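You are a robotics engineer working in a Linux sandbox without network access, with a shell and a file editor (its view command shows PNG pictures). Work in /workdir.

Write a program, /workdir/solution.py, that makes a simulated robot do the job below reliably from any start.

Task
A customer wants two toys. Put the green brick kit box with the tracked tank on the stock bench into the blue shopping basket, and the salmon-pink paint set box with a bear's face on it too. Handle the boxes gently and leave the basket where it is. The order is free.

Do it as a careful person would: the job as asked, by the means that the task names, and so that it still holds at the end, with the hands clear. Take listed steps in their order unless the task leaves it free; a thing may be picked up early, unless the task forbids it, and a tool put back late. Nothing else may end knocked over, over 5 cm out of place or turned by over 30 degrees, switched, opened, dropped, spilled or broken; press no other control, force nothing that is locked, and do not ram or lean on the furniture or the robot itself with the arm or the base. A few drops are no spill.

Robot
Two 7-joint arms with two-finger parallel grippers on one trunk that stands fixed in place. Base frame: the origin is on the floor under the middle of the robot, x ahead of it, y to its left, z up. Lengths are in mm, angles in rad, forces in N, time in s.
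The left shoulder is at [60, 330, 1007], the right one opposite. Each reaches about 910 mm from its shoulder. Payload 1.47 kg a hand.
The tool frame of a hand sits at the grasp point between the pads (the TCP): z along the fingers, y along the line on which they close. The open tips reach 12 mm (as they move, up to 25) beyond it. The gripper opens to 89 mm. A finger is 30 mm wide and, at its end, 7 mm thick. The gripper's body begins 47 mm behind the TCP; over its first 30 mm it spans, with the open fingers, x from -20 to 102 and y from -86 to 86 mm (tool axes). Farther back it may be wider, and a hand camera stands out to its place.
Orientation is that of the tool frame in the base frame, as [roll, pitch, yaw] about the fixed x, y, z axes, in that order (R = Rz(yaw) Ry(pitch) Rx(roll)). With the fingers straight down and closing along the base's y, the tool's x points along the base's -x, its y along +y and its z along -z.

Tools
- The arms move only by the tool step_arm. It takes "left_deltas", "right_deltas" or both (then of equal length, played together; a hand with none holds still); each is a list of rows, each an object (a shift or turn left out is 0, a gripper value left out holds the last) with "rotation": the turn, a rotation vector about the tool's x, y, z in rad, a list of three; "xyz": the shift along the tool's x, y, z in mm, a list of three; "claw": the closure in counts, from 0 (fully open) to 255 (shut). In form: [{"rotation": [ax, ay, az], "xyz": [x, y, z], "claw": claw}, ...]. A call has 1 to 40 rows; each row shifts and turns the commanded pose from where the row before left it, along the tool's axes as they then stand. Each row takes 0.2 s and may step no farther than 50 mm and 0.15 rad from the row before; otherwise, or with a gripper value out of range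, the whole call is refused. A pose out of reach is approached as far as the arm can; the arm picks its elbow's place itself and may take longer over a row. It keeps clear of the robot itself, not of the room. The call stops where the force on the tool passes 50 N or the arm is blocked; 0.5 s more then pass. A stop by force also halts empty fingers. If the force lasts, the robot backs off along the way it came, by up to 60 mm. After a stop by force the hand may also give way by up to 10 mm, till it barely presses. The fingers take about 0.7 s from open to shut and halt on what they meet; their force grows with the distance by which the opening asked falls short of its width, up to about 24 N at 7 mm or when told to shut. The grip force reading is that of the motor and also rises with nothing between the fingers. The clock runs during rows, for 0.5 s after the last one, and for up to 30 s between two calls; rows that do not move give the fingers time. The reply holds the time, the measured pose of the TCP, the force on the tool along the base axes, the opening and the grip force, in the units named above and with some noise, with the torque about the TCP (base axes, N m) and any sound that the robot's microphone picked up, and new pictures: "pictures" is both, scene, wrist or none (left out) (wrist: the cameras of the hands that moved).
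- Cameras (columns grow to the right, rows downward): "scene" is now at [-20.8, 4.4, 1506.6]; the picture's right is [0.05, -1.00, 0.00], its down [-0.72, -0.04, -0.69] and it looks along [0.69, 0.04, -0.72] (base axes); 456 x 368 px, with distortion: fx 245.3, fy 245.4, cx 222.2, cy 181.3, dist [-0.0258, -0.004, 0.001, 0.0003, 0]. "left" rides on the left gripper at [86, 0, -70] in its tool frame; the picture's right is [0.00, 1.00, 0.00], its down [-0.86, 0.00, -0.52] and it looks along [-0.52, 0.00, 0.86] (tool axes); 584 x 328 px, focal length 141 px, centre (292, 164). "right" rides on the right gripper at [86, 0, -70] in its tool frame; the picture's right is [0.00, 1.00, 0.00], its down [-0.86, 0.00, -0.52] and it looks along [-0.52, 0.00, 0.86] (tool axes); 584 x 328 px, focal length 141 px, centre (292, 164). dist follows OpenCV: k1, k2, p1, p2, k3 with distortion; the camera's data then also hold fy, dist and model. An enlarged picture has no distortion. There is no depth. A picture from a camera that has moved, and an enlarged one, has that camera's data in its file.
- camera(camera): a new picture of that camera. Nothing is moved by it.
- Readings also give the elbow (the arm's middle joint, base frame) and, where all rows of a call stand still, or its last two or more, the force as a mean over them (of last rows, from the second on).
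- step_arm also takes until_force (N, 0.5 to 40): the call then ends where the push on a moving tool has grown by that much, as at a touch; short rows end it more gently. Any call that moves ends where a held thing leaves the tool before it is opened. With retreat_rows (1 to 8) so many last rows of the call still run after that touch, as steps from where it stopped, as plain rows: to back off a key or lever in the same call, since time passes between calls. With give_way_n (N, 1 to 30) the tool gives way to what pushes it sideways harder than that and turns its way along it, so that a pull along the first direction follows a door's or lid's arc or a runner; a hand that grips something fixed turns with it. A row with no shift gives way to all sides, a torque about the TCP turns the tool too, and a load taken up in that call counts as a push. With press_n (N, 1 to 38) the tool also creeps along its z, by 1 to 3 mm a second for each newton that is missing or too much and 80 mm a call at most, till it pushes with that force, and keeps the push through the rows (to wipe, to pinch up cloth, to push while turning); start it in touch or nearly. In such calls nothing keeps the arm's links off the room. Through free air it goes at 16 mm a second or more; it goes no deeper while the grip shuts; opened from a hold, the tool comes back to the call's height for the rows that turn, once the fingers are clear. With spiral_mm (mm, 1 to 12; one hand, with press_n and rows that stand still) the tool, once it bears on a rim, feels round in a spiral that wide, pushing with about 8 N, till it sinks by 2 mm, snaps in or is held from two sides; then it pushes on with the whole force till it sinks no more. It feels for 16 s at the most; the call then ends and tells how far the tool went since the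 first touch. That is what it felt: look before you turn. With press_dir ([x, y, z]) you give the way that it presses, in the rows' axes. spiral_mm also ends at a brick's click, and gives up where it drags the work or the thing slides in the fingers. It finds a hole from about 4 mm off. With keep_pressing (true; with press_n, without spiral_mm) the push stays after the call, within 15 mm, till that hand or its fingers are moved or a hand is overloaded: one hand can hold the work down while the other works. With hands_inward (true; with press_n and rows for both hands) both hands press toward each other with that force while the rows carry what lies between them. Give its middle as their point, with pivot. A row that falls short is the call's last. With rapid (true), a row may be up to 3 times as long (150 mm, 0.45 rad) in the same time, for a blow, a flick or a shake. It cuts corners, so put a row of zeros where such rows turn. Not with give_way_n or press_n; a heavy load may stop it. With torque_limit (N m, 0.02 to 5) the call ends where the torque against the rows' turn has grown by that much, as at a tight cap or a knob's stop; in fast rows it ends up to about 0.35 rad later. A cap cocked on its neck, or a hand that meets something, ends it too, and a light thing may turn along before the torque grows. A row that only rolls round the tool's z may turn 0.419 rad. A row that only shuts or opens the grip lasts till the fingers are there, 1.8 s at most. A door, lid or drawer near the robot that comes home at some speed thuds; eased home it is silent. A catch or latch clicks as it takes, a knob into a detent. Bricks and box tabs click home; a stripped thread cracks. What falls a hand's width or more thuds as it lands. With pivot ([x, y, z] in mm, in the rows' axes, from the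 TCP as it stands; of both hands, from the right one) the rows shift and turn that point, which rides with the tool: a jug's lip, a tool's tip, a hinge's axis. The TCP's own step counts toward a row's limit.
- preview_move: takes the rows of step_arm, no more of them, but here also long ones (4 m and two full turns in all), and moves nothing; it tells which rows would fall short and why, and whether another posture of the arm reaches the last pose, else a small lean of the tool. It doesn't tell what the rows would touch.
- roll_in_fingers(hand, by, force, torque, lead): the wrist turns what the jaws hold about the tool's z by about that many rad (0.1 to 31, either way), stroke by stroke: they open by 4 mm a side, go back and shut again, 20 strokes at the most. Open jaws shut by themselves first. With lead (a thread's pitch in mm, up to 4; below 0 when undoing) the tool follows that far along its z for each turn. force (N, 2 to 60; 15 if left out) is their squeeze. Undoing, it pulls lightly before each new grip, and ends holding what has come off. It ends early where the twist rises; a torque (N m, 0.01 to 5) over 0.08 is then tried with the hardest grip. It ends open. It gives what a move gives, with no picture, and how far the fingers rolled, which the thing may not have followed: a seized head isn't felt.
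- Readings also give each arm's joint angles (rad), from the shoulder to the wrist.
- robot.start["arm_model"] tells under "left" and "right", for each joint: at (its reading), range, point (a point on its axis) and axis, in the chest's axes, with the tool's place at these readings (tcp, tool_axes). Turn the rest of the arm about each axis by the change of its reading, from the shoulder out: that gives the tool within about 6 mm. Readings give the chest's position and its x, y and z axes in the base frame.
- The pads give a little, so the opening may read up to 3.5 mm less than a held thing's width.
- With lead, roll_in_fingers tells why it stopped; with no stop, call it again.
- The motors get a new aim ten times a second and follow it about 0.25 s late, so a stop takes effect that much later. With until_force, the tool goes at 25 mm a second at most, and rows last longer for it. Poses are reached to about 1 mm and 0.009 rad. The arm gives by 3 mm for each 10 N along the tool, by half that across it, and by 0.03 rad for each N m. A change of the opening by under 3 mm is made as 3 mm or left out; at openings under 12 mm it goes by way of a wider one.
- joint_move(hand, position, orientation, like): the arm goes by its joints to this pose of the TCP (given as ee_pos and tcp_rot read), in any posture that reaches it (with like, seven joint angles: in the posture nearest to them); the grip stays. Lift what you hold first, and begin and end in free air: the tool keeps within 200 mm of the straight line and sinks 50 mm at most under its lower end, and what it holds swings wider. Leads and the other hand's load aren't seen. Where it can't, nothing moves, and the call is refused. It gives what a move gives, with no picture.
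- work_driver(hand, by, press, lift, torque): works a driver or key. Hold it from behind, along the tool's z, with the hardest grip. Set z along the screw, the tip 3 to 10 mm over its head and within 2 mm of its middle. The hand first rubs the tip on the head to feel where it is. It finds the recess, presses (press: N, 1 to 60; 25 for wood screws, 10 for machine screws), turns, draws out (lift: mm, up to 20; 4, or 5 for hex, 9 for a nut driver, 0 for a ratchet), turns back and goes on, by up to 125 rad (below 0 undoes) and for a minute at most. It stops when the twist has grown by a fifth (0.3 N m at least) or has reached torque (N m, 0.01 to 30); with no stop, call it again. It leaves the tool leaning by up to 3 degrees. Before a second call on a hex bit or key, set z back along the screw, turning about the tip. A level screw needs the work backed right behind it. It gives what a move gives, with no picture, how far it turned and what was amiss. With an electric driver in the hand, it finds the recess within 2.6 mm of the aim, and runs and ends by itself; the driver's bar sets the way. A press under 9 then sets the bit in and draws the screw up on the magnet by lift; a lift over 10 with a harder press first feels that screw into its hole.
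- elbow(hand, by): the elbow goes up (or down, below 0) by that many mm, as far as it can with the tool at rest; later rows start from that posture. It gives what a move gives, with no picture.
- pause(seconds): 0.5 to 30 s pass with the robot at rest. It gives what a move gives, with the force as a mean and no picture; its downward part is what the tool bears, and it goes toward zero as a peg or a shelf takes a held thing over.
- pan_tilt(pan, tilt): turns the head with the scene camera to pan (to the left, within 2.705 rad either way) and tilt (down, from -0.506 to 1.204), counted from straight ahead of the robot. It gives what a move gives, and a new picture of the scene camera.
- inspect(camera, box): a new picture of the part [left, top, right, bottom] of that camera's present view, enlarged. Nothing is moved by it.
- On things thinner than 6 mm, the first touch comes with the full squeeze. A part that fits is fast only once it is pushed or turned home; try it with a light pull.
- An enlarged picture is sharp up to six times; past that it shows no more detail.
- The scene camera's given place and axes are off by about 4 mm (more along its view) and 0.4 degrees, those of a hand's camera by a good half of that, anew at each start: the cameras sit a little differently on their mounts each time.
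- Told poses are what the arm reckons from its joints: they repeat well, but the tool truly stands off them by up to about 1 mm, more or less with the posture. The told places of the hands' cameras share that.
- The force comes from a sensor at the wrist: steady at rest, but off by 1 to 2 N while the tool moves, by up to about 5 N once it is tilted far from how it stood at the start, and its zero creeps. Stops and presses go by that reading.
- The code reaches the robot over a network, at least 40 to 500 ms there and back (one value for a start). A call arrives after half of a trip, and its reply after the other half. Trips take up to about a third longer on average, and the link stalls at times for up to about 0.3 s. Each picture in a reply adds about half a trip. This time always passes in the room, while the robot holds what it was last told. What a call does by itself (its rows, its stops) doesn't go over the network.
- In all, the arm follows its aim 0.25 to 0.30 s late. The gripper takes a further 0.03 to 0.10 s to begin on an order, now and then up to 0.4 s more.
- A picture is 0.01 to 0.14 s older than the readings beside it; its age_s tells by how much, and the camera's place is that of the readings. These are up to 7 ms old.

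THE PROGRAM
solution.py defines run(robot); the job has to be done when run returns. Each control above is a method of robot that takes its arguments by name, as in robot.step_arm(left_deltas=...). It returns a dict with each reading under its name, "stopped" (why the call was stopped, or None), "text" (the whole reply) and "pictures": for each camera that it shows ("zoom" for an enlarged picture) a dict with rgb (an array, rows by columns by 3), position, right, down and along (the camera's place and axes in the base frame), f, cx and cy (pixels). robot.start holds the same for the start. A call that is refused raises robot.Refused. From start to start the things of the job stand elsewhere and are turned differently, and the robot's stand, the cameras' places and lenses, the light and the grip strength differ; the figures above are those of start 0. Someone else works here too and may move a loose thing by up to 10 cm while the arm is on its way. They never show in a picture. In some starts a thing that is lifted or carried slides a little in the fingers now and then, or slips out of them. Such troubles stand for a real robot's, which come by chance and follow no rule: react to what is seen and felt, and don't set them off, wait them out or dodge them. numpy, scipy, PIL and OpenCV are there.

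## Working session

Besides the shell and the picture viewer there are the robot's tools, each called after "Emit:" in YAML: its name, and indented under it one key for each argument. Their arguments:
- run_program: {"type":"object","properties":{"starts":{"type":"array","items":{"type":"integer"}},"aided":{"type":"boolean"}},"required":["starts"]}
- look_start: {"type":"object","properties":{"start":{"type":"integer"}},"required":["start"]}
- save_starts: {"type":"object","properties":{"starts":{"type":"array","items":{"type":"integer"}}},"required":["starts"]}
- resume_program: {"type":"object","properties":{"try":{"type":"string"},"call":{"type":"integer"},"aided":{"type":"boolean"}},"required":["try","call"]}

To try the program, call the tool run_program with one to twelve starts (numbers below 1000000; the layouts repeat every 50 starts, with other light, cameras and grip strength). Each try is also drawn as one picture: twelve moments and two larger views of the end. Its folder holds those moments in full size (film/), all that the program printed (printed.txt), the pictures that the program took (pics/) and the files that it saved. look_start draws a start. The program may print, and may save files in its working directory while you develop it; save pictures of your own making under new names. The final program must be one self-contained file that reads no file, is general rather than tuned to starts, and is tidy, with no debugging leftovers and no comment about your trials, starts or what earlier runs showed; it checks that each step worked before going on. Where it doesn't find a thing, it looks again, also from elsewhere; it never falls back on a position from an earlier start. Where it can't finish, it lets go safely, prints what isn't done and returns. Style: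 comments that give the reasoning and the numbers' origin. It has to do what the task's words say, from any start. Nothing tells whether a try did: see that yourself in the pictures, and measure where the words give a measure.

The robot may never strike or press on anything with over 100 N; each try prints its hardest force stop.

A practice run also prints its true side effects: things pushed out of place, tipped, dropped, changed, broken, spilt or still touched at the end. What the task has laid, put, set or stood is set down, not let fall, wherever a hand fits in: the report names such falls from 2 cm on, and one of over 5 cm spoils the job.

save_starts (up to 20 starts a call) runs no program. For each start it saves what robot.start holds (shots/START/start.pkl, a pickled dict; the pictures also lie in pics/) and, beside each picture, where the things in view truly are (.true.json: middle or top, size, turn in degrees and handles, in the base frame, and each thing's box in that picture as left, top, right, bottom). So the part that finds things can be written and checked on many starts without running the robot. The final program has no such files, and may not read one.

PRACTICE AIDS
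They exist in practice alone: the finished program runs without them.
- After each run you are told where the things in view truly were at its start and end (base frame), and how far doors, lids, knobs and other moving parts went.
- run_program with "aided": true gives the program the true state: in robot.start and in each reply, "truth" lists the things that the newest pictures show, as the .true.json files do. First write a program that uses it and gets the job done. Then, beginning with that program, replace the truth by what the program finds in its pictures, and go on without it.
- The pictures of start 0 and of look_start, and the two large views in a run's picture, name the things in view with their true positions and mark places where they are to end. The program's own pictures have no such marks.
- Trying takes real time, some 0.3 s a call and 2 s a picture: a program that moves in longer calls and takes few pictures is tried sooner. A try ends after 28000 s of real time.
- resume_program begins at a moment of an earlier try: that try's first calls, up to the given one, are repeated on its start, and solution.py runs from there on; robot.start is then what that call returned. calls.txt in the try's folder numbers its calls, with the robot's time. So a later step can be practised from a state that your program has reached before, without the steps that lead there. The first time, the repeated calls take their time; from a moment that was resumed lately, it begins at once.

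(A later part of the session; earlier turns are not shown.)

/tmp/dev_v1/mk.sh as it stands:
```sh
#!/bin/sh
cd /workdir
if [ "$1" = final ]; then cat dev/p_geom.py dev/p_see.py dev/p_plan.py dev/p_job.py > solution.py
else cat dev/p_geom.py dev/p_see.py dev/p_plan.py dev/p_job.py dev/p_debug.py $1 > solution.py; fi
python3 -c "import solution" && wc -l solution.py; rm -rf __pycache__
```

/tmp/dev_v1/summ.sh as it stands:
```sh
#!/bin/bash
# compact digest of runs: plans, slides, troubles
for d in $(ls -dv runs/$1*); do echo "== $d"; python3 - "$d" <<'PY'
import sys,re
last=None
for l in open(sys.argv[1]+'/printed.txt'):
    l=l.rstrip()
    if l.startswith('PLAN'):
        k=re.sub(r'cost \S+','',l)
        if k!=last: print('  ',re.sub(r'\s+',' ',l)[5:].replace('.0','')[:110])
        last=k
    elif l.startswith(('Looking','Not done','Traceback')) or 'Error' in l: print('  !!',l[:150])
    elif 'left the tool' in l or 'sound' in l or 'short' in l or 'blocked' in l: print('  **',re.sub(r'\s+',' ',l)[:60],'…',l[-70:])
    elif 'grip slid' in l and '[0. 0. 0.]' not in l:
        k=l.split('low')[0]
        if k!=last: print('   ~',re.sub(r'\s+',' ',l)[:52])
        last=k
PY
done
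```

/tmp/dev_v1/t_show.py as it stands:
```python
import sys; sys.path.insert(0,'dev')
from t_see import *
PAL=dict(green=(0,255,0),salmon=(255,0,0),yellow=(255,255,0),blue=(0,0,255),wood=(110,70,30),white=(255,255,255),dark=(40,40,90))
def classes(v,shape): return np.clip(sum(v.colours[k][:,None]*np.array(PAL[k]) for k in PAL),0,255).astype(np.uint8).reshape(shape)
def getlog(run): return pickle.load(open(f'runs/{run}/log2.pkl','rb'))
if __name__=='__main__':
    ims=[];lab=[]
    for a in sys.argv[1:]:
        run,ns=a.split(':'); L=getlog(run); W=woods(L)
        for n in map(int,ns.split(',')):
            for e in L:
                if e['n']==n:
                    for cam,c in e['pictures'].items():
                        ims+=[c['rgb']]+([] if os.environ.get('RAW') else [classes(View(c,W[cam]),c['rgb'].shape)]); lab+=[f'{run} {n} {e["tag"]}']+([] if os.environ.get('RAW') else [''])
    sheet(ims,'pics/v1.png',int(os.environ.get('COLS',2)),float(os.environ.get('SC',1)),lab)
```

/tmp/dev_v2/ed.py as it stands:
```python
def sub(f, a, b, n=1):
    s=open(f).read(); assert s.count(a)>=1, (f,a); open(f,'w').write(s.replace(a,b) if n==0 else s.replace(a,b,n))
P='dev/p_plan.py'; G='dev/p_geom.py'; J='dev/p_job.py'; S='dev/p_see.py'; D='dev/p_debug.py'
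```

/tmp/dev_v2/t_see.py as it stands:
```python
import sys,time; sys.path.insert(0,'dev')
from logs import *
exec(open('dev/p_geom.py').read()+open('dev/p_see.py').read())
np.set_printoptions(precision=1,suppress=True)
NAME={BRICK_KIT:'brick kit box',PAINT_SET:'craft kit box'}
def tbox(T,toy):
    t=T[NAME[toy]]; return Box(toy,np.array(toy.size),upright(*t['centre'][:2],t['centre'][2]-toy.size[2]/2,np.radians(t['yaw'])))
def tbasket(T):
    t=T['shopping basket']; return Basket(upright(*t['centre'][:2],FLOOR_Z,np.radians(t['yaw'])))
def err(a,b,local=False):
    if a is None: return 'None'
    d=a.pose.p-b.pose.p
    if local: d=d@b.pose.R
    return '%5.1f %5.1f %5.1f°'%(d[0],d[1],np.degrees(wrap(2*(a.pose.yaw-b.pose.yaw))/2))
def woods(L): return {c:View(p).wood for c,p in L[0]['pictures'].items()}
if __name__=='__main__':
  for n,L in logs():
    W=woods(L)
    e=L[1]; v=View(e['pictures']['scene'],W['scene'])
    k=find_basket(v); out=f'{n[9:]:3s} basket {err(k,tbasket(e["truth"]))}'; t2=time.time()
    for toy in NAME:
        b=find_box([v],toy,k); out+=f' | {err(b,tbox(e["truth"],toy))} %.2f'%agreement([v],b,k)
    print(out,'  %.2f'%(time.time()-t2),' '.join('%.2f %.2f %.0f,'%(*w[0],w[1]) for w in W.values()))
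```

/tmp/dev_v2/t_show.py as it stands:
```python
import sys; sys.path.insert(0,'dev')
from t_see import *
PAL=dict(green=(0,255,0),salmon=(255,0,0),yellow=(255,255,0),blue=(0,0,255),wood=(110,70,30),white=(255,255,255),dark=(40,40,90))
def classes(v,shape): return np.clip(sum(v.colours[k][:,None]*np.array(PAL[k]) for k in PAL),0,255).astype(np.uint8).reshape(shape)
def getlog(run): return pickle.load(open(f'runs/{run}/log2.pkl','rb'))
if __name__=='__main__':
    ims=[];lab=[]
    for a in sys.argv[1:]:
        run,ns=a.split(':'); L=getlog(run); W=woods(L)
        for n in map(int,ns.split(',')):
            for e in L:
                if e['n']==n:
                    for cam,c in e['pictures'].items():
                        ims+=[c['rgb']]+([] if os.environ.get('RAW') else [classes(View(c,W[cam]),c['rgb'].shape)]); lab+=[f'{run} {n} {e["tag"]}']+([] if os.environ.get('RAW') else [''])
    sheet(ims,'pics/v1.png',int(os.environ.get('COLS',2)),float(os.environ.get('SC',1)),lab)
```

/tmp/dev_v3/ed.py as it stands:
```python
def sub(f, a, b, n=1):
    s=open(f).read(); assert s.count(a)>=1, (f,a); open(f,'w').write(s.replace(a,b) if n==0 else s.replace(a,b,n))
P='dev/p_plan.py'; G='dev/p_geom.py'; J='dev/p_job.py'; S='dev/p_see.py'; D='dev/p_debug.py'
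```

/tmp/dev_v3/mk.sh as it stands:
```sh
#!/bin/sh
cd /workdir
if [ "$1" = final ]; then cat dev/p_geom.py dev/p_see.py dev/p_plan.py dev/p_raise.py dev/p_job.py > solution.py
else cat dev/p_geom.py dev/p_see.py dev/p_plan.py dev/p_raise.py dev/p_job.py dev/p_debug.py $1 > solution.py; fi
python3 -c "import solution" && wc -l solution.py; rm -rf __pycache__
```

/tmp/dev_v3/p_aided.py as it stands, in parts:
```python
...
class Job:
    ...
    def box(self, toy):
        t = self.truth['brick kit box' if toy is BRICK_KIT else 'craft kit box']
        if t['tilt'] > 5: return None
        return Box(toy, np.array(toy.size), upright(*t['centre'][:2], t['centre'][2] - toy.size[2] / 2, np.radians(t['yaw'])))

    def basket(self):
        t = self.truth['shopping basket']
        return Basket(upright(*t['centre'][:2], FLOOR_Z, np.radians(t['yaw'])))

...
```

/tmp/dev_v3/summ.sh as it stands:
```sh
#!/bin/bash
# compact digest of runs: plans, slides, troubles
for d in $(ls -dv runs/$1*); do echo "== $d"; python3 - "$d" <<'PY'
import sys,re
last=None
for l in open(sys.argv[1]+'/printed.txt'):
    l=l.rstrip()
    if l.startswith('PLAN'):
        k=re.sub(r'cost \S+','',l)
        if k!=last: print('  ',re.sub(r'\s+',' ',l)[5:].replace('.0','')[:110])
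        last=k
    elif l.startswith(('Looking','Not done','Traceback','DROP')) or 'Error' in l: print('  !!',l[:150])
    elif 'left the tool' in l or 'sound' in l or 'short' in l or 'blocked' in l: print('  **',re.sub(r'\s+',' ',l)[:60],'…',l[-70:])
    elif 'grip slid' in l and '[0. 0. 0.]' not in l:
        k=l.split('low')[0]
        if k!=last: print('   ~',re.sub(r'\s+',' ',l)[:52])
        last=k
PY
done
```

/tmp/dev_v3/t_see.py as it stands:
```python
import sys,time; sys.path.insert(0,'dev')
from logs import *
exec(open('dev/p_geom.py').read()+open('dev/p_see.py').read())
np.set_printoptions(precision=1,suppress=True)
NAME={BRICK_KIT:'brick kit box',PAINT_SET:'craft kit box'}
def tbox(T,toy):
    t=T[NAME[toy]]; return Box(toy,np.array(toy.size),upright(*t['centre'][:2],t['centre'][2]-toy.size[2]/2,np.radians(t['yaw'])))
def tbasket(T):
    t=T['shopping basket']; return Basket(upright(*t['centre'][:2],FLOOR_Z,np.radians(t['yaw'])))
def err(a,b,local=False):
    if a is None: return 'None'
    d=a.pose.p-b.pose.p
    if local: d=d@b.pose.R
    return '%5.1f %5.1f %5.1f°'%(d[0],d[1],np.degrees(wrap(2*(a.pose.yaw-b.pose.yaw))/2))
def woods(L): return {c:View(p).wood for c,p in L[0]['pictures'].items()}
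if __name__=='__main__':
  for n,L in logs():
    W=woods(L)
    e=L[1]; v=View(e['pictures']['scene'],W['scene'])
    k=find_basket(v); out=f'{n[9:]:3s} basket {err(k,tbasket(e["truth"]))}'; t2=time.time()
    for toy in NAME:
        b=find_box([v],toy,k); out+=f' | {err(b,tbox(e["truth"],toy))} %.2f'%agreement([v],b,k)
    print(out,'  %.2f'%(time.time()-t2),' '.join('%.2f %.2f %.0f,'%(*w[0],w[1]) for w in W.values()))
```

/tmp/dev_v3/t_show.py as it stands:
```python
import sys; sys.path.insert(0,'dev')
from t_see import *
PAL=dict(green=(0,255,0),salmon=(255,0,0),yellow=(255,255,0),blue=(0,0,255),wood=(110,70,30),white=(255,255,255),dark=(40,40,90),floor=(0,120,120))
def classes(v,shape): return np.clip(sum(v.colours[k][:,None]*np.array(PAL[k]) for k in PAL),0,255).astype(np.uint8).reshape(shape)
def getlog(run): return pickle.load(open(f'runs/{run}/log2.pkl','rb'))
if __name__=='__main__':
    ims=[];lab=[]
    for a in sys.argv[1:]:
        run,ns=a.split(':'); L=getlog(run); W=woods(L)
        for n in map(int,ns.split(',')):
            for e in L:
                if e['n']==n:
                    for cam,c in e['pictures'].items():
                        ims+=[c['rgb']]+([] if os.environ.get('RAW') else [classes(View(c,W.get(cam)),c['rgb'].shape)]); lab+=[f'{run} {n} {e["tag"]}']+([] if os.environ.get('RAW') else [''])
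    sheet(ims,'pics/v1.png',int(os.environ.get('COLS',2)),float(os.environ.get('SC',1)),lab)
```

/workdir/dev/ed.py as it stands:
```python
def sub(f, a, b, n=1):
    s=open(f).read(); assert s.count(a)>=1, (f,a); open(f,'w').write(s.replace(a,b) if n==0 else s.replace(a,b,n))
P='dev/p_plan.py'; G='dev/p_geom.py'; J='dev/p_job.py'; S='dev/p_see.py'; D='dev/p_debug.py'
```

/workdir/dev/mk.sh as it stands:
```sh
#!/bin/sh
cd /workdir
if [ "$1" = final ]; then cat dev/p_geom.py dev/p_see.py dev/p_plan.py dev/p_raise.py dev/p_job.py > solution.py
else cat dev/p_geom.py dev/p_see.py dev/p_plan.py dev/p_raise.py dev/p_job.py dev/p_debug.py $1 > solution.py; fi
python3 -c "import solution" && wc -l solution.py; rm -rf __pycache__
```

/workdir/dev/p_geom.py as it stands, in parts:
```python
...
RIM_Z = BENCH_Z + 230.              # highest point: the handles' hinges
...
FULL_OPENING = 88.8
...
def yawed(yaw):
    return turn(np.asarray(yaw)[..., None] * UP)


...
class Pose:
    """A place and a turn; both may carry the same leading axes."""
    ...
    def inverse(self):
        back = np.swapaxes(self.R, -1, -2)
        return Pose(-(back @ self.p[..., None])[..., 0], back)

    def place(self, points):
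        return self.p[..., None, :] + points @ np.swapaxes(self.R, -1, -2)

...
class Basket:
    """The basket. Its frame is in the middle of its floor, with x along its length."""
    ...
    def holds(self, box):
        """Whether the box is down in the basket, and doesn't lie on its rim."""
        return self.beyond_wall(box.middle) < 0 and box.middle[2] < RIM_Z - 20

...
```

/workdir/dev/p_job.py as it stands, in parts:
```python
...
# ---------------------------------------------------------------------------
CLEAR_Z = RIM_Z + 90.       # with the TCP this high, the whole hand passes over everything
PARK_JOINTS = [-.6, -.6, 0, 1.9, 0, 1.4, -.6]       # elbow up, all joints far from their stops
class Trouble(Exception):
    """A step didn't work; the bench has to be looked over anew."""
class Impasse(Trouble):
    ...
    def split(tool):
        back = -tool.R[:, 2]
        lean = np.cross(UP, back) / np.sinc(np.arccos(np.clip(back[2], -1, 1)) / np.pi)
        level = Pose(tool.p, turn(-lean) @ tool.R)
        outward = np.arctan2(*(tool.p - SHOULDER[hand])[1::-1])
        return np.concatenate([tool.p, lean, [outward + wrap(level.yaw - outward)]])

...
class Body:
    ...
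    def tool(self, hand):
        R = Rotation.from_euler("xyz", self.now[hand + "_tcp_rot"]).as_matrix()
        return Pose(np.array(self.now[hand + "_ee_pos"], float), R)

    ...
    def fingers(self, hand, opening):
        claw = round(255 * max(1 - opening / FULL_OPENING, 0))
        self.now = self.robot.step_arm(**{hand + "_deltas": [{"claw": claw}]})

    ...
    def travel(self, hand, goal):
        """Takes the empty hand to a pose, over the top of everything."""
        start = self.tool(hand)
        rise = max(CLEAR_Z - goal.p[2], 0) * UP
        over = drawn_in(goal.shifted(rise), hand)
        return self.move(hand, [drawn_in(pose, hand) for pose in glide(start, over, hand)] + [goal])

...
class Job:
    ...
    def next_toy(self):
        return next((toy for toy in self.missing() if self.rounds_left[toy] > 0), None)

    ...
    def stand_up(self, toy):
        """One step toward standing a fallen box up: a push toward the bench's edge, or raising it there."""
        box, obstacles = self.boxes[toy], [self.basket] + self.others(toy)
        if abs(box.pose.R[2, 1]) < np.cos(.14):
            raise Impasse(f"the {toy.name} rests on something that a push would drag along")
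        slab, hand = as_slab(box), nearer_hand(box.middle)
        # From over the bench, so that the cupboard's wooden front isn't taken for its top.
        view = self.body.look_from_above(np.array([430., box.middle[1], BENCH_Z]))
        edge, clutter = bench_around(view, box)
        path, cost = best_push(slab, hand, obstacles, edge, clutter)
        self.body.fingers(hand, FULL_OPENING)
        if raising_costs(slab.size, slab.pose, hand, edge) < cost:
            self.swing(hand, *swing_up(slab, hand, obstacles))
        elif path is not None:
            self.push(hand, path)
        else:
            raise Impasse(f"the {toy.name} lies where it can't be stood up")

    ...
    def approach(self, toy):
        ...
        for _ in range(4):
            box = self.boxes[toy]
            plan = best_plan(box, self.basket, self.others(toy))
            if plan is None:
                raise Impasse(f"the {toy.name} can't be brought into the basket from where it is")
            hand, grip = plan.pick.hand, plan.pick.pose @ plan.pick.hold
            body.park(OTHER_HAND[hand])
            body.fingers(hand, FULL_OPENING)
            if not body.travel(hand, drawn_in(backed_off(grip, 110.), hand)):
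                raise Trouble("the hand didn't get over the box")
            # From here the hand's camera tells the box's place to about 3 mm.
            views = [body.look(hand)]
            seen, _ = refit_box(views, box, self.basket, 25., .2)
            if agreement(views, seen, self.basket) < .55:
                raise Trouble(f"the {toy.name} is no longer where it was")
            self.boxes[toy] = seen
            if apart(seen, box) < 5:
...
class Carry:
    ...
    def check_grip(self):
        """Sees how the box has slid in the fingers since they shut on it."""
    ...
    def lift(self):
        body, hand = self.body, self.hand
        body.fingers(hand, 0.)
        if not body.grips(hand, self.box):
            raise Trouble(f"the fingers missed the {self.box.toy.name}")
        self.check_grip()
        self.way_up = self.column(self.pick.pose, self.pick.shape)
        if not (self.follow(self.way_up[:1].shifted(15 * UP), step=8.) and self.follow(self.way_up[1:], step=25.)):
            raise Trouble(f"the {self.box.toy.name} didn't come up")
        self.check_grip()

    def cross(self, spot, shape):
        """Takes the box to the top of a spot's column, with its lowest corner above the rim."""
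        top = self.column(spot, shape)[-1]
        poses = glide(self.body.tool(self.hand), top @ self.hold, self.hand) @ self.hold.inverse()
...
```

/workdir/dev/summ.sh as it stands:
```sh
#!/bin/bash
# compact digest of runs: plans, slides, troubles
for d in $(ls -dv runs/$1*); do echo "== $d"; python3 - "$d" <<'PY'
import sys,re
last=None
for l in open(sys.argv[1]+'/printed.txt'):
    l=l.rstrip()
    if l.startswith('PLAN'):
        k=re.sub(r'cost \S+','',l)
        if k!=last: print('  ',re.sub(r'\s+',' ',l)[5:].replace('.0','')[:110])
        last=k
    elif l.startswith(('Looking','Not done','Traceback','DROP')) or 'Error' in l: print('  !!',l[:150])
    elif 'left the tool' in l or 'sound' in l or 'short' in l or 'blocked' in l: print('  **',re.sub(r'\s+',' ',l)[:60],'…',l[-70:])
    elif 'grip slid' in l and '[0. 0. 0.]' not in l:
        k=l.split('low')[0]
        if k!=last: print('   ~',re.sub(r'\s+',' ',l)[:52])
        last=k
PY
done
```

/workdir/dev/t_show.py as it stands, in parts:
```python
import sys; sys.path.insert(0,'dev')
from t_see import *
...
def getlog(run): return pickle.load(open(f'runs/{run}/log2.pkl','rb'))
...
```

```bash
cd /workdir && python3 - <<'E'
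import glob,re
rows=[]
for d in sorted(glob.glob('runs/0*')):
    try: L=open(d+'/printed.txt').read().split('\n')
    except: continue
    if any('DROP' in l for l in L): continue
    cur=None; carries=[]
    for l in L:
        m=re.match(r'PLAN (green|salmon) (\w+) cost \S+ tilt (\S+) \[([^\]]*)\]',l)
        if m:
            z=float(m.group(4).split()[2]); plan=(m.group(1),float(m.group(3)),(200 if m.group(1)=='green' else 210)-z)
        if 'fingers<lift' in l and 'plan' in dir():
            cur=dict(toy=plan[0],tilt=plan[1],depth=plan[2],slid=0,out=None); carries.append(cur)
        m=re.search(r'grip slid \[([^\]]*)\]',l)
        if m and cur: cur['slid']=float(m.group(1).split()[2])
        if 'left the tool' in l and cur:
            cur['out']=l.split()[3].split('<')[0]+':'+re.search(r'\[([^\]]*)\]',l).group(1).split(',')[2].strip()
    if any(c['out'] or c['slid'] for c in carries):
        print(d[5:], ' | '.join(f"{c['toy'][0]} d{c['depth']:.0f} s{c['slid']:.0f} {c['out'] or 'ok'}" for c in carries))
E
```

```text
008_start15 g d8 s-2 ok | s d19 s0 ok
008_start3 g d13 s9 ok | s d19 s14 ok
009_start50 g d13 s0 ok | s d13 s0 lift:1086 | s d13 s30 ok
009_start52 g d13 s0 lift:1144 | g d13 s0 ok | s d13 s0 ok
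009_start54 g d13 s0 lift:1126 | g d13 s4 ok | s d13 s17 ok
009_start57 g d3 s-4 ok | s d19 s0 cross:1261
009_start59 g d13 s0 lift:1080 | g d13 s0 lift:1084 | g d13 s0 ok | s d13 s0 lift:1082 | s d13 s0 lift:1091 | s d13 s9 ok
009_start60 g d13 s0 ok | s d19 s-2 ok
009_start61 g d19 s4 ok | s d19 s0 lift:1203 | s d19 s0 lift:1080 | s d19 s0 lift:1145 | s d19 s-15 cross:1245
009_start62 g d25 s-1 ok | s d19 s0 ok
012_start102 g d19 s0 lift:1062
012_start114 g d8 s-1 ok | s d25 s0 lift:1067
013_start100 g d13 s0 lift:1090
015_start115 s d13 s0 cross:1268
021_start105 g d25 s0 ok | s d19 s-4 ok
022_start112 g d15 s0 ok | s d19 s-2 ok
023_start101 s d25 s0 cross:1251
028_start113 s d19 s-0 ok
031_start153 g d13 s0 lift:1081 | g d13 s5 ok | s d19 s4 ok
031_start154 g d13 s0 lift:1071 | g d13 s0 lift:1082 | g d13 s9 ok | s d13 s11 ok
031_start155 g d25 s0 ok | s d19 s2 ok
031_start156 g d13 s0 lift:1085 | g d13 s2 ok | s d13 s5 set_down:1142
031_start157 g d3 s0 cross:1271 | g d3 s0 lift:1130 | g d3 s-3 ok | s d13 s0 ok
031_start158 g d19 s0 cross:1249 | g d13 s0 ok | s d19 s19 set_down:1154
031_start164 g d8 s0 lift:1166 | g d8 s0 lift:1082 | g d8 s0 lift:1148 | g d8 s3 ok | s d25 s4 ok
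```

```bash
cd /workdir && export OMP_NUM_THREADS=1 && python3 dev/t_show.py 031_start158:79,81
```

```text
(no output)
```

View /workdir/pics/v1.png

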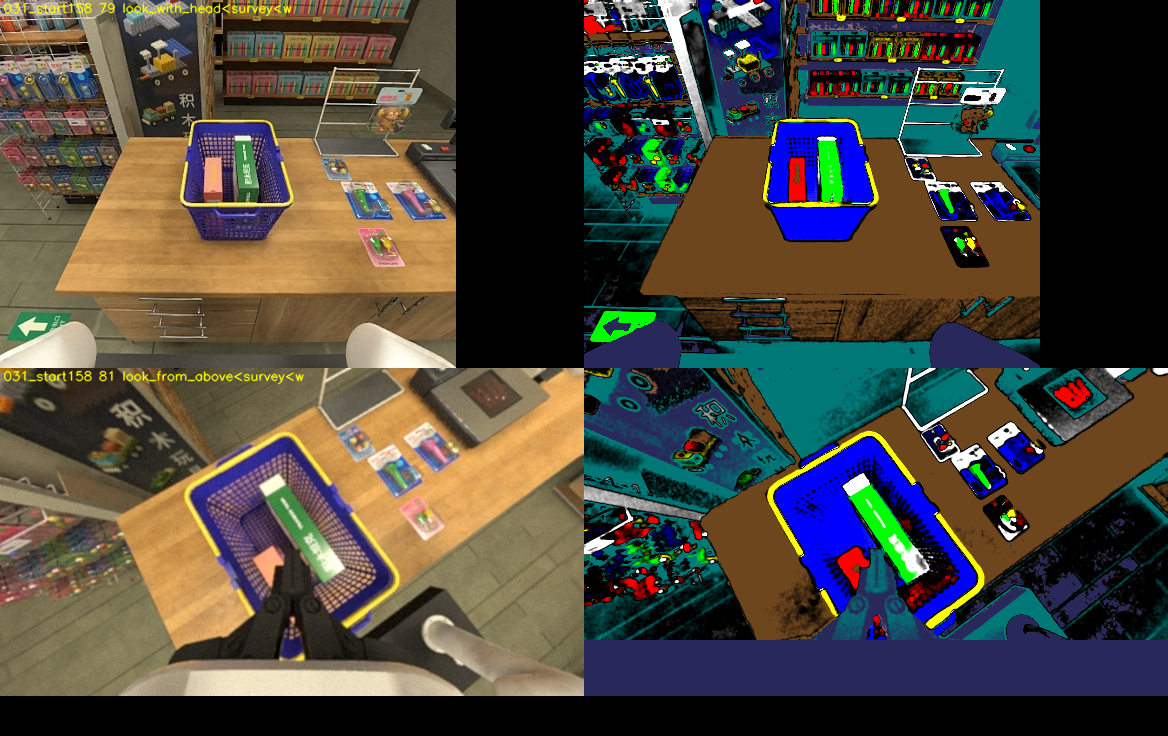

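```bash
cd /workdir && python3 - <<'E'
import sys; sys.path.insert(0,'dev')
from ed import *
sub(J,'''        """Takes the empty hand to a pose, over the top of everything."""
        start = self.tool(hand)
''','''        """Takes the empty hand to a pose, over the top of everything; open, for shut fingers block its camera."""
        if self.now[hand + "_grip_width"] < FULL_OPENING - 3:
            self.fingers(hand, FULL_OPENING)
        start = self.tool(hand)
''')
sub(J,'''        self.body.fingers(hand, FULL_OPENING)
        if raising_costs''','''        if raising_costs''')
sub(J,'''            body.fingers(hand, FULL_OPENING)
            if not body.travel(hand, drawn_in''','''            if not body.travel(hand, drawn_in''')
sub(J,'''            raise Trouble(f"the {self.box.toy.name} didn't come up")
        self.check_grip()
''','''            raise Trouble(f"the {self.box.toy.name} didn't come up")
        self.check_grip()
        # The pads reach 25 or more down the box when they shut; one more slide would lose it from 15.
        if self.box.size[2] - self.hold.place(PAD_CORNERS)[:, 2].min() < 15:
            raise Trouble(f"the {self.box.toy.name} has slid to the fingers' ends")
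''')
sub(J,'''CLEAR_Z = RIM_Z''','''PAD_CORNERS = np.array([[-15., 0., 18.], [15., 0., 18.]])      # in the tool frame, at a box's width
CLEAR_Z = RIM_Z''')
E
python3 - <<'E'
import glob,re,ast
for d in sorted(glob.glob('/workdir/runs/0*')):
    try: L=open(d+'/printed.txt').read().split('\n')
    except: continue
    first={}; touched=set(); out=[]
    for l in L:
        m=re.match(r'PLAN (green|salmon)',l)
        if m: cur={'green':'brick','salmon':'craft'}[m.group(1)]
        if 'fingers<lift' in l: touched.add(cur); touched.add('shopp')
        if l.strip().startswith('truth ['):
            try: T=ast.literal_eval(l.strip()[6:])
            except: continue
            for n,c,y,t in T:
                first.setdefault(n,c)
                if n not in touched and max(abs(a-b) for a,b in zip(c,first[n]))>5: out.append((n,first[n],c)); touched.add(n)
    if out: print(d,out)
E
```

```text
/workdir/runs/010_start8 [('craft', [604.0, 418.0, 905.0], [542.0, 303.0, 826.0])]
/workdir/runs/011_start8 [('craft', [542.0, 303.0, 826.0], [517.0, 303.0, 826.0])]
/workdir/runs/015_start115 [('craft', [473.0, 387.0, 826.0], [595.0, 296.0, 905.0])]
/workdir/runs/016_start112 [('shopp', [559.0, -57.0, 908.0], [565.0, -58.0, 908.0])]
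/workdir/runs/017_start101 [('brick', [619.0, -430.0, 856.0], [409.0, -460.0, 855.0])]
/workdir/runs/020_start105 [('brick', [464.0, -300.0, 830.0], [335.0, -293.0, 830.0])]
/workdir/runs/021_start105 [('brick', [464.0, -300.0, 830.0], [343.0, -288.0, 830.0])]
/workdir/runs/022_start112 [('brick', [513.0, -367.0, 830.0], [504.0, -324.0, 830.0])]
/workdir/runs/023_start101 [('brick', [619.0, -430.0, 856.0], [620.0, -414.0, 856.0])]
/workdir/runs/024_start113 [('brick', [581.0, -486.0, 867.0], [576.0, -478.0, 865.0])]
/workdir/runs/025_start117 [('craft', [349.0, 395.0, 826.0], [378.0, 222.0, 826.0]), ('brick', [607.0, -66.0, 903.0], [613.0, -68.0, 903.0]), ('shopp', [605.0, -24.0, 908.0], [619.0, -30.0, 908.0])]
/workdir/runs/026_start115 [('craft', [473.0, 387.0, 826.0], [403.0, 341.0, 826.0])]
/workdir/runs/027_start117 [('craft', [349.0, 395.0, 826.0], [338.0, 367.0, 826.0])]
/workdir/runs/028_start113 [('brick', [581.0, -486.0, 867.0], [493.0, -405.0, 847.0])]
/workdir/runs/029_start117 [('craft', [349.0, 395.0, 826.0], [345.0, 374.0, 826.0])]
/workdir/runs/030_start8 [('craft', [542.0, 303.0, 826.0], [335.0, 311.0, 826.0])]
```

```bash
cd /workdir && cat > dev/x_moved.py <<'E'

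# ---- experiment: believe a thing elsewhere than it is, as if it had been moved after the look ----
_survey = Job.survey
_done = set()
def _fake(job):
    _survey(job)
    toy = job.next_toy()
    if toy is None or toy not in job.boxes: return
    rng = np.random.default_rng(int(abs(job.basket.pose.p[0]) * 100) + len(_done))
    a, r, yaw = rng.uniform(0, 6.28), rng.uniform(30, 100), rng.uniform(-.3, .3)
    d = r * np.array([np.cos(a), np.sin(a), 0])
    if toy not in _done:
        _done.add(toy)
        b = job.boxes[toy]
        job.boxes[toy] = replace(b, pose=Pose(b.pose.p + d, yawed(yaw) @ b.pose.R))
        print('DROP fake', toy.colour, d, round(yaw, 2), 'own frame', d @ b.pose.R)
    elif 'basket' not in _done:
        _done.add('basket')
        k = job.basket
        job.basket = Basket(Pose(k.pose.p + d, yawed(yaw / 2) @ k.pose.R))
        job.boxes = {t: replace(b, pose=job.basket.pose @ k.pose.inverse() @ b.pose) if k.holds(b) else b for t, b in job.boxes.items()}
        print('DROP fake basket', d, round(yaw / 2, 2))
Job.survey = _fake
E
dev/mk.sh dev/x_moved.py
```

```text
1341 solution.py
```

Emit:
run_program:
  starts: [150,151,152,159,166,160,161,162]
  aided: true

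```text
start 150: the program ran to its end; ended at 334 s after 113 calls; force stops 0; side effects: none; picture: runs/032_start150/film.png
truly, at the start (base frame, mm): brick kit box middle [568.0, -272.0, 900.0], turned -178.0 degrees; shopping basket middle [819.0, -45.0, 908.0], turned 179.0 degrees; craft kit box middle [695.0, 316.0, 905.0], turned 19.0 degrees
truly, at the end (base frame, mm): brick kit box middle [816.0, -83.0, 903.0], turned -174.0 degrees; shopping basket middle [819.0, -45.0, 908.0], turned 179.0 degrees; craft kit box middle [753.0, 9.0, 908.0], turned -2.0 degrees
truly, parts that move: right basket handle turns from 0 (shut) to 97 (open) degrees: -0 at the start, -0 to -0 on the way, -0 at the end; left basket handle turns from 0 (shut) to 97 (open) degrees: -0 at the start, -0 to -0 on the way, -0 at the end; top bench drawer unit drawer slides from 0 (shut) to 475 (open) mm: 0 at the start, 0 to 0 on the way, 0 at the end

start 151: the program ran to its end; ended at 322 s after 105 calls; force stops 0; side effects: none; picture: runs/032_start151/film.png
truly, at the start (base frame, mm): brick kit box middle [843.0, -351.0, 900.0], turned 164.0 degrees; shopping basket middle [526.0, -27.0, 908.0], turned 178.0 degrees; craft kit box middle [464.0, 338.0, 905.0], turned -14.0 degrees; right basket handle middle [360.0, -20.0, 1021.0], turned to -0.0 degrees (shut 0.0, open 97.0)
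truly, at the end (base frame, mm): brick kit box middle [531.0, -63.0, 903.0], turned 177.0 degrees; shopping basket middle [526.0, -27.0, 908.0], turned 178.0 degrees; craft kit box middle [467.0, 28.0, 908.0], turned -2.0 degrees
truly, parts that move: right basket handle turns from 0 (shut) to 97 (open) degrees: -0 at the start, -0 to -0 on the way, -0 at the end; left basket handle turns from 0 (shut) to 97 (open) degrees: -0 at the start, -0 to -0 on the way, -0 at the end; top bench drawer unit drawer slides from 0 (shut) to 475 (open) mm: 0 at the start, 0 to 0 on the way, 0 at the end

start 152: the program ran to its end; ended at 726 s after 215 calls; force stops 0; side effects: none; picture: runs/032_start152/film.png
truly, at the start (base frame, mm): brick kit box middle [729.0, -336.0, 900.0], turned -150.0 degrees; shopping basket middle [650.0, -50.0, 908.0], turned 0.0 degrees; craft kit box middle [629.0, 210.0, 905.0], turned 104.0 degrees; left basket handle middle [484.0, -50.0, 1021.0], turned to -0.0 degrees (shut 0.0, open 97.0)
truly, at the end (base frame, mm): brick kit box middle [654.0, -91.0, 903.0], turned -173.0 degrees; shopping basket middle [650.0, -50.0, 908.0], turned 0.0 degrees; craft kit box middle [585.0, 4.0, 908.0], turned 0.0 degrees
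truly, parts that move: left basket handle turns from 0 (shut) to 97 (open) degrees: -0 at the start, -0 to -0 on the way, -0 at the end; right basket handle turns from 0 (shut) to 97 (open) degrees: -0 at the start, -0 to -0 on the way, -0 at the end; top bench drawer unit drawer slides from 0 (shut) to 475 (open) mm: 0 at the start, 0 to 0 on the way, 0 at the end; second bench drawer unit drawer slides from 0 (shut) to 475 (open) mm: 0 at the start, 0 to 0 on the way, 0 at the end; third bench drawer unit drawer slides from 0 (shut) to 475 (open) mm: 0 at the start, 0 to 0 on the way, 0 at the end

start 159: the program ran to its end; ended at 379 s after 111 calls; force stops 0; side effects: none; picture: runs/032_start159/film.png
truly, at the start (base frame, mm): brick kit box middle [816.0, -257.0, 900.0], turned 3.0 degrees; shopping basket middle [680.0, -10.0, 908.0], turned -5.0 degrees; craft kit box middle [620.0, 247.0, 905.0], turned 146.0 degrees; left basket handle middle [515.0, 3.0, 1021.0], turned to -0.0 degrees (shut 0.0, open 97.0)
truly, at the end (base frame, mm): brick kit box middle [672.0, -44.0, 903.0], turned -4.0 degrees; shopping basket middle [680.0, -10.0, 908.0], turned -5.0 degrees; craft kit box middle [621.0, 47.0, 908.0], turned 175.0 degrees
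truly, parts that move: left basket handle turns from 0 (shut) to 97 (open) degrees: -0 at the start, -0 to -0 on the way, -0 at the end; right basket handle turns from 0 (shut) to 97 (open) degrees: -0 at the start, -0 to -0 on the way, -0 at the end; top bench drawer unit drawer slides from 0 (shut) to 475 (open) mm: 0 at the start, 0 to 0 on the way, 0 at the end

start 166: the program ran to its end; ended at 369 s after 109 calls; force stops 0; side effects: none; picture: runs/032_start166/film.png
truly, at the start (base frame, mm): brick kit box middle [561.0, -201.0, 900.0], turned -13.0 degrees; shopping basket middle [397.0, 170.0, 908.0], turned -86.0 degrees; craft kit box middle [754.0, 319.0, 905.0], turned -67.0 degrees; left basket handle middle [387.0, 336.0, 1021.0], turned to -0.0 degrees (shut 0.0, open 97.0); right basket handle middle [407.0, 4.0, 1021.0], turned to -0.0 degrees (shut 0.0, open 97.0)
truly, at the end (base frame, mm): brick kit box middle [362.0, 163.0, 903.0], turned 101.0 degrees; shopping basket middle [397.0, 170.0, 908.0], turned -87.0 degrees; craft kit box middle [440.0, 227.0, 908.0], turned -87.0 degrees; left basket handle middle [387.0, 336.0, 1021.0], turned to -0.0 degrees (shut 0.0, open 97.0)
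truly, parts that move: left basket handle turns from 0 (shut) to 97 (open) degrees: -0 at the start, -0 to -0 on the way, -0 at the end; right basket handle turns from 0 (shut) to 97 (open) degrees: -0 at the start, -0 to -0 on the way, -0 at the end; top bench drawer unit drawer slides from 0 (shut) to 475 (open) mm: 0 at the start, 0 to 0 on the way, 0 at the end; second bench drawer unit drawer slides from 0 (shut) to 475 (open) mm: 0 at the start, 0 to 0 on the way, 0 at the end

start 160: the program ran to its end; ended at 380 s after 124 calls; force stops 0; side effects: none; picture: runs/032_start160/film.png
truly, at the start (base frame, mm): brick kit box middle [734.0, -266.0, 900.0], turned -159.0 degrees; shopping basket middle [650.0, 0.0, 908.0], turned 0.0 degrees; craft kit box middle [713.0, 294.0, 905.0], turned 80.0 degrees; left basket handle middle [484.0, 0.0, 1021.0], turned to -0.0 degrees (shut 0.0, open 97.0)
truly, at the end (base frame, mm): brick kit box middle [649.0, -39.0, 903.0], turned 179.0 degrees; shopping basket middle [650.0, 0.0, 908.0], turned 0.0 degrees; craft kit box middle [588.0, 57.0, 908.0], turned 0.0 degrees
truly, parts that move: left basket handle turns from 0 (shut) to 97 (open) degrees: -0 at the start, -0 to -0 on the way, -0 at the end; right basket handle turns from 0 (shut) to 97 (open) degrees: -0 at the start, -0 to -0 on the way, -0 at the end; top bench drawer unit drawer slides from 0 (shut) to 475 (open) mm: 0 at the start, 0 to 0 on the way, 0 at the end

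start 161: the program ran to its end; ended at 373 s after 115 calls; force stops 0; side effects: none; picture: runs/032_start161/film.png
truly, at the start (base frame, mm): brick kit box middle [603.0, -379.0, 900.0], turned -17.0 degrees; shopping basket middle [607.0, -17.0, 908.0], turned 175.0 degrees; craft kit box middle [412.0, 287.0, 905.0], turned -74.0 degrees; right basket handle middle [442.0, -2.0, 1021.0], turned to -0.0 degrees (shut 0.0, open 97.0)
truly, at the end (base frame, mm): brick kit box middle [605.0, -56.0, 903.0], turned -5.0 degrees; shopping basket middle [607.0, -17.0, 908.0], turned 175.0 degrees; craft kit box middle [556.0, 36.0, 908.0], turned -5.0 degrees
truly, parts that move: right basket handle turns from 0 (shut) to 97 (open) degrees: -0 at the start, -0 to -0 on the way, -0 at the end; left basket handle turns from 0 (shut) to 97 (open) degrees: -0 at the start, -0 to -0 on the way, -0 at the end; top bench drawer unit drawer slides from 0 (shut) to 475 (open) mm: 0 at the start, 0 to 0 on the way, 0 at the end

start 162: the program ran to its end; ended at 357 s after 86 calls; force stops 0; side effects: none; picture: runs/032_start162/film.png
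truly, at the start (base frame, mm): brick kit box middle [401.0, -437.0, 900.0], turned -8.0 degrees; shopping basket middle [559.0, -58.0, 908.0], turned 4.0 degrees; craft kit box middle [441.0, 206.0, 905.0], turned -141.0 degrees; left basket handle middle [394.0, -71.0, 1021.0], turned to -0.0 degrees (shut 0.0, open 97.0); right basket handle middle [724.0, -46.0, 1021.0], turned to -0.0 degrees (shut 0.0, open 97.0)
truly, at the end (base frame, mm): brick kit box middle [564.0, -99.0, 903.0], turned 12.0 degrees; shopping basket middle [559.0, -58.0, 908.0], turned 4.0 degrees; craft kit box middle [494.0, -9.0, 908.0], turned -175.0 degrees
truly, parts that move: left basket handle turns from 0 (shut) to 97 (open) degrees: -0 at the start, -0 to -0 on the way, -0 at the end; right basket handle turns from 0 (shut) to 97 (open) degrees: -0 at the start, -0 to -0 on the way, -0 at the end; top bench drawer unit drawer slides from 0 (shut) to 475 (open) mm: 0 at the start, 0 to 0 on the way, 0 at the end
```

```bash
cd /workdir && dev/summ.sh 032 | grep '==\|!!\|\*\*' | cut -c1-140; grep -h 'left the tool\|stopped' runs/032_start152/printed.txt | tr -s ' ' | cut -c1-150
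```

```text
== runs/032_start150
  !! DROP fake green [ -4.1 -58.3   0. ] -0.29 own frame [ -7.2 -58.    0. ]
  !! Looking again: the brick kit box is no longer where it was
  !! DROP fake basket [54.3 57.   0. ] 0.08
  !! Looking again: the basket has been moved
  !! DROP fake salmon [64.7 18.8  0. ] -0.13 own frame [67.3 -3.5  0. ]
  !! Looking again: the paint set box is no longer where it was
== runs/032_start151
  !! DROP fake green [ 75.6 -33.2   0. ] -0.12 own frame [ 81.8 -11.2   0. ]
  !! DROP fake salmon [ 23.3 -62.1   0. ] -0.07 own frame [ 38.7 -53.9   0. ]
  !! Looking again: the paint set box is no longer where it was
  !! DROP fake basket [ 23.3 -62.1   0. ] -0.04
  !! Looking again: the basket has been moved
== runs/032_start152
  !! DROP fake green [ 49.  -12.9   0. ] 0.12 own frame [ 35.8 -35.8   0. ]
  !! DROP fake salmon [61.9  0.8  0. ] -0.07 own frame [-13.9 -60.3   0. ]
  !! Looking again: the paint set box is no longer where it was
  !! DROP fake basket [-47.8  21.9   0. ] -0.08
  **  59 208.7 l lift<advance [549, 230, 1194] F [0.3, 0.4, 0.0]  … e held thing left the tool; the commanded pose is now the measured one
  !! Looking again: the paint set box slipped out
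  !! Looking again: the fallen box doesn't slide
  !! Looking again: the fallen box doesn't slide
  **  90 344.3 l travel<park<survey<w [349, 501, 1262] F [0.5, 0. … , 6 at its end (1 is at the shoulder); short by 28.0 mm and 0.035 rad)
  ** 158 588.2 l cross<advance [480, 134, 1256] F [0.3, 0.4, -0.8 … e held thing left the tool; the commanded pose is now the measured one
  !! Looking again: the paint set box slipped out
  ** 177 632.0 l lift<advance [415, 154, 1102] F [0.1, 0.4, -0.7] … e held thing left the tool; the commanded pose is now the measured one
  !! Looking again: the paint set box slipped out
== runs/032_start159
  !! DROP fake green [ 23.7 -75.5   0. ] 0.04 own frame [ 20.1 -76.5   0. ]
  !! Looking again: the brick kit box is no longer where it was
  !! DROP fake basket [-93.7  20.5   0. ] 0.15
  !! Looking again: the basket has been moved
  !! DROP fake salmon [ -7.1 -46.4   0. ] 0.08 own frame [ 19.9 -42.5   0. ]
  !! Looking again: the paint set box is no longer where it was
== runs/032_start160
  !! DROP fake green [34.4 47.8  0. ] -0.25 own frame [49.4 32.2  0. ]
  **  26 96.8 r set_down<put_back [704, -270, 1168] F [-0.4, 0.0, … e held thing left the tool; the commanded pose is now the measured one
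  !! Looking again: the brick kit box has slid to the fingers' ends
  !! DROP fake basket [-56.2  56.8   0. ] -0.03
  **  52 170.8 r set_down<put_back [659, -276, 1161] F [-0.7, 0.2 … e held thing left the tool; the commanded pose is now the measured one
  !! Looking again: the basket has been moved
  !! DROP fake salmon [ 49.4 -84.    0. ] -0.24 own frame [-74.4 -63.    0. ]
  !! Looking again: the paint set box is no longer where it was
== runs/032_start161
  !! DROP fake green [-62.1  44.    0. ] 0.15 own frame [-72.   24.7   0. ]
  !! DROP fake salmon [63.6  8.5  0. ] -0.13 own frame [ 9.6 63.5  0. ]
  !! Looking again: the paint set box is no longer where it was
  !! DROP fake basket [-24.4  78.8   0. ] 0.02
  !! Looking again: the basket has been moved
  !! Looking again: the paint set box is no longer where it was
== runs/032_start162
  !! DROP fake green [68.1 34.1  0. ] 0.25 own frame [62.6 43.4  0. ]
  !! DROP fake salmon [-44.9  71.1   0. ] 0.22 own frame [10.5 83.4  0. ]
  !! Looking again: the paint set box is no longer where it was
  !! DROP fake basket [15. 80.  0.] -0.14
  !! Looking again: the paint set box is no longer where it was
== runs/032_start166
  !! DROP fake green [24.2 48.2  0. ] 0.06 own frame [12.8 52.4  0. ]
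  !! DROP fake salmon [-12.6 -71.4   0. ] -0.14 own frame [ 59.6 -41.3   0. ]
  !! Looking again: the paint set box is no longer where it was
  !! DROP fake basket [21.3 65.6  0. ] 0.07
  !! Looking again: the basket has been moved
 27 103.3 r set_down<advance [650, -91, 997] F [0.6, 0.5, -2.1] w 59.2 27.6 el [192, -327, 1274] q7 0.6 stopped in row 10 (right hand): the force on t
 59 208.7 l lift<advance [549, 230, 1194] F [0.3, 0.4, 0.0] w 0.0 22.4 el [111, 331, 1300] q7 -1.3 stopped in row 11 (left hand): the held thing left 
 71 264.1 l push<stand_up<advance [727, 197, 858] F [0.4, 0.4, 0.1] w 88.8 0.0 el [271, 372, 1213] q7 1.9 stopped in row 6 (left hand): the force on t
 86 328.6 l push<stand_up<advance [630, 189, 859] F [0.2, 1.0, -0.9] w 88.8 0.1 el [227, 201, 1217] q7 0.9 stopped in row 6 (left hand): the force on 
134 536.9 l swing<stand_up<advance [349, 237, 1008] F [0.4, 0.6, -1.9] w 52.5 27.3 el [-49, 330, 1284] q7 0.4 stopped in row 1 (left hand): the force 
158 588.2 l cross<advance [480, 134, 1256] F [0.3, 0.4, -0.8] w 0.0 22.8 el [-1, 231, 1281] q7 0.3 stopped in row 7 (left hand): the held thing left t
177 632.0 l lift<advance [415, 154, 1102] F [0.1, 0.4, -0.7] w 0.0 22.2 el [-107, 210, 1223] q7 0.2 stopped in row 6 (left hand): the held thing left 
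205 698.2 l set_down<advance [573, 5, 1013] F [0.2, 0.8, -2.5] w 52.5 27.3 el [75, 171, 1258] q7 0.4 stopped in row 11 (left hand): the force on the t
```

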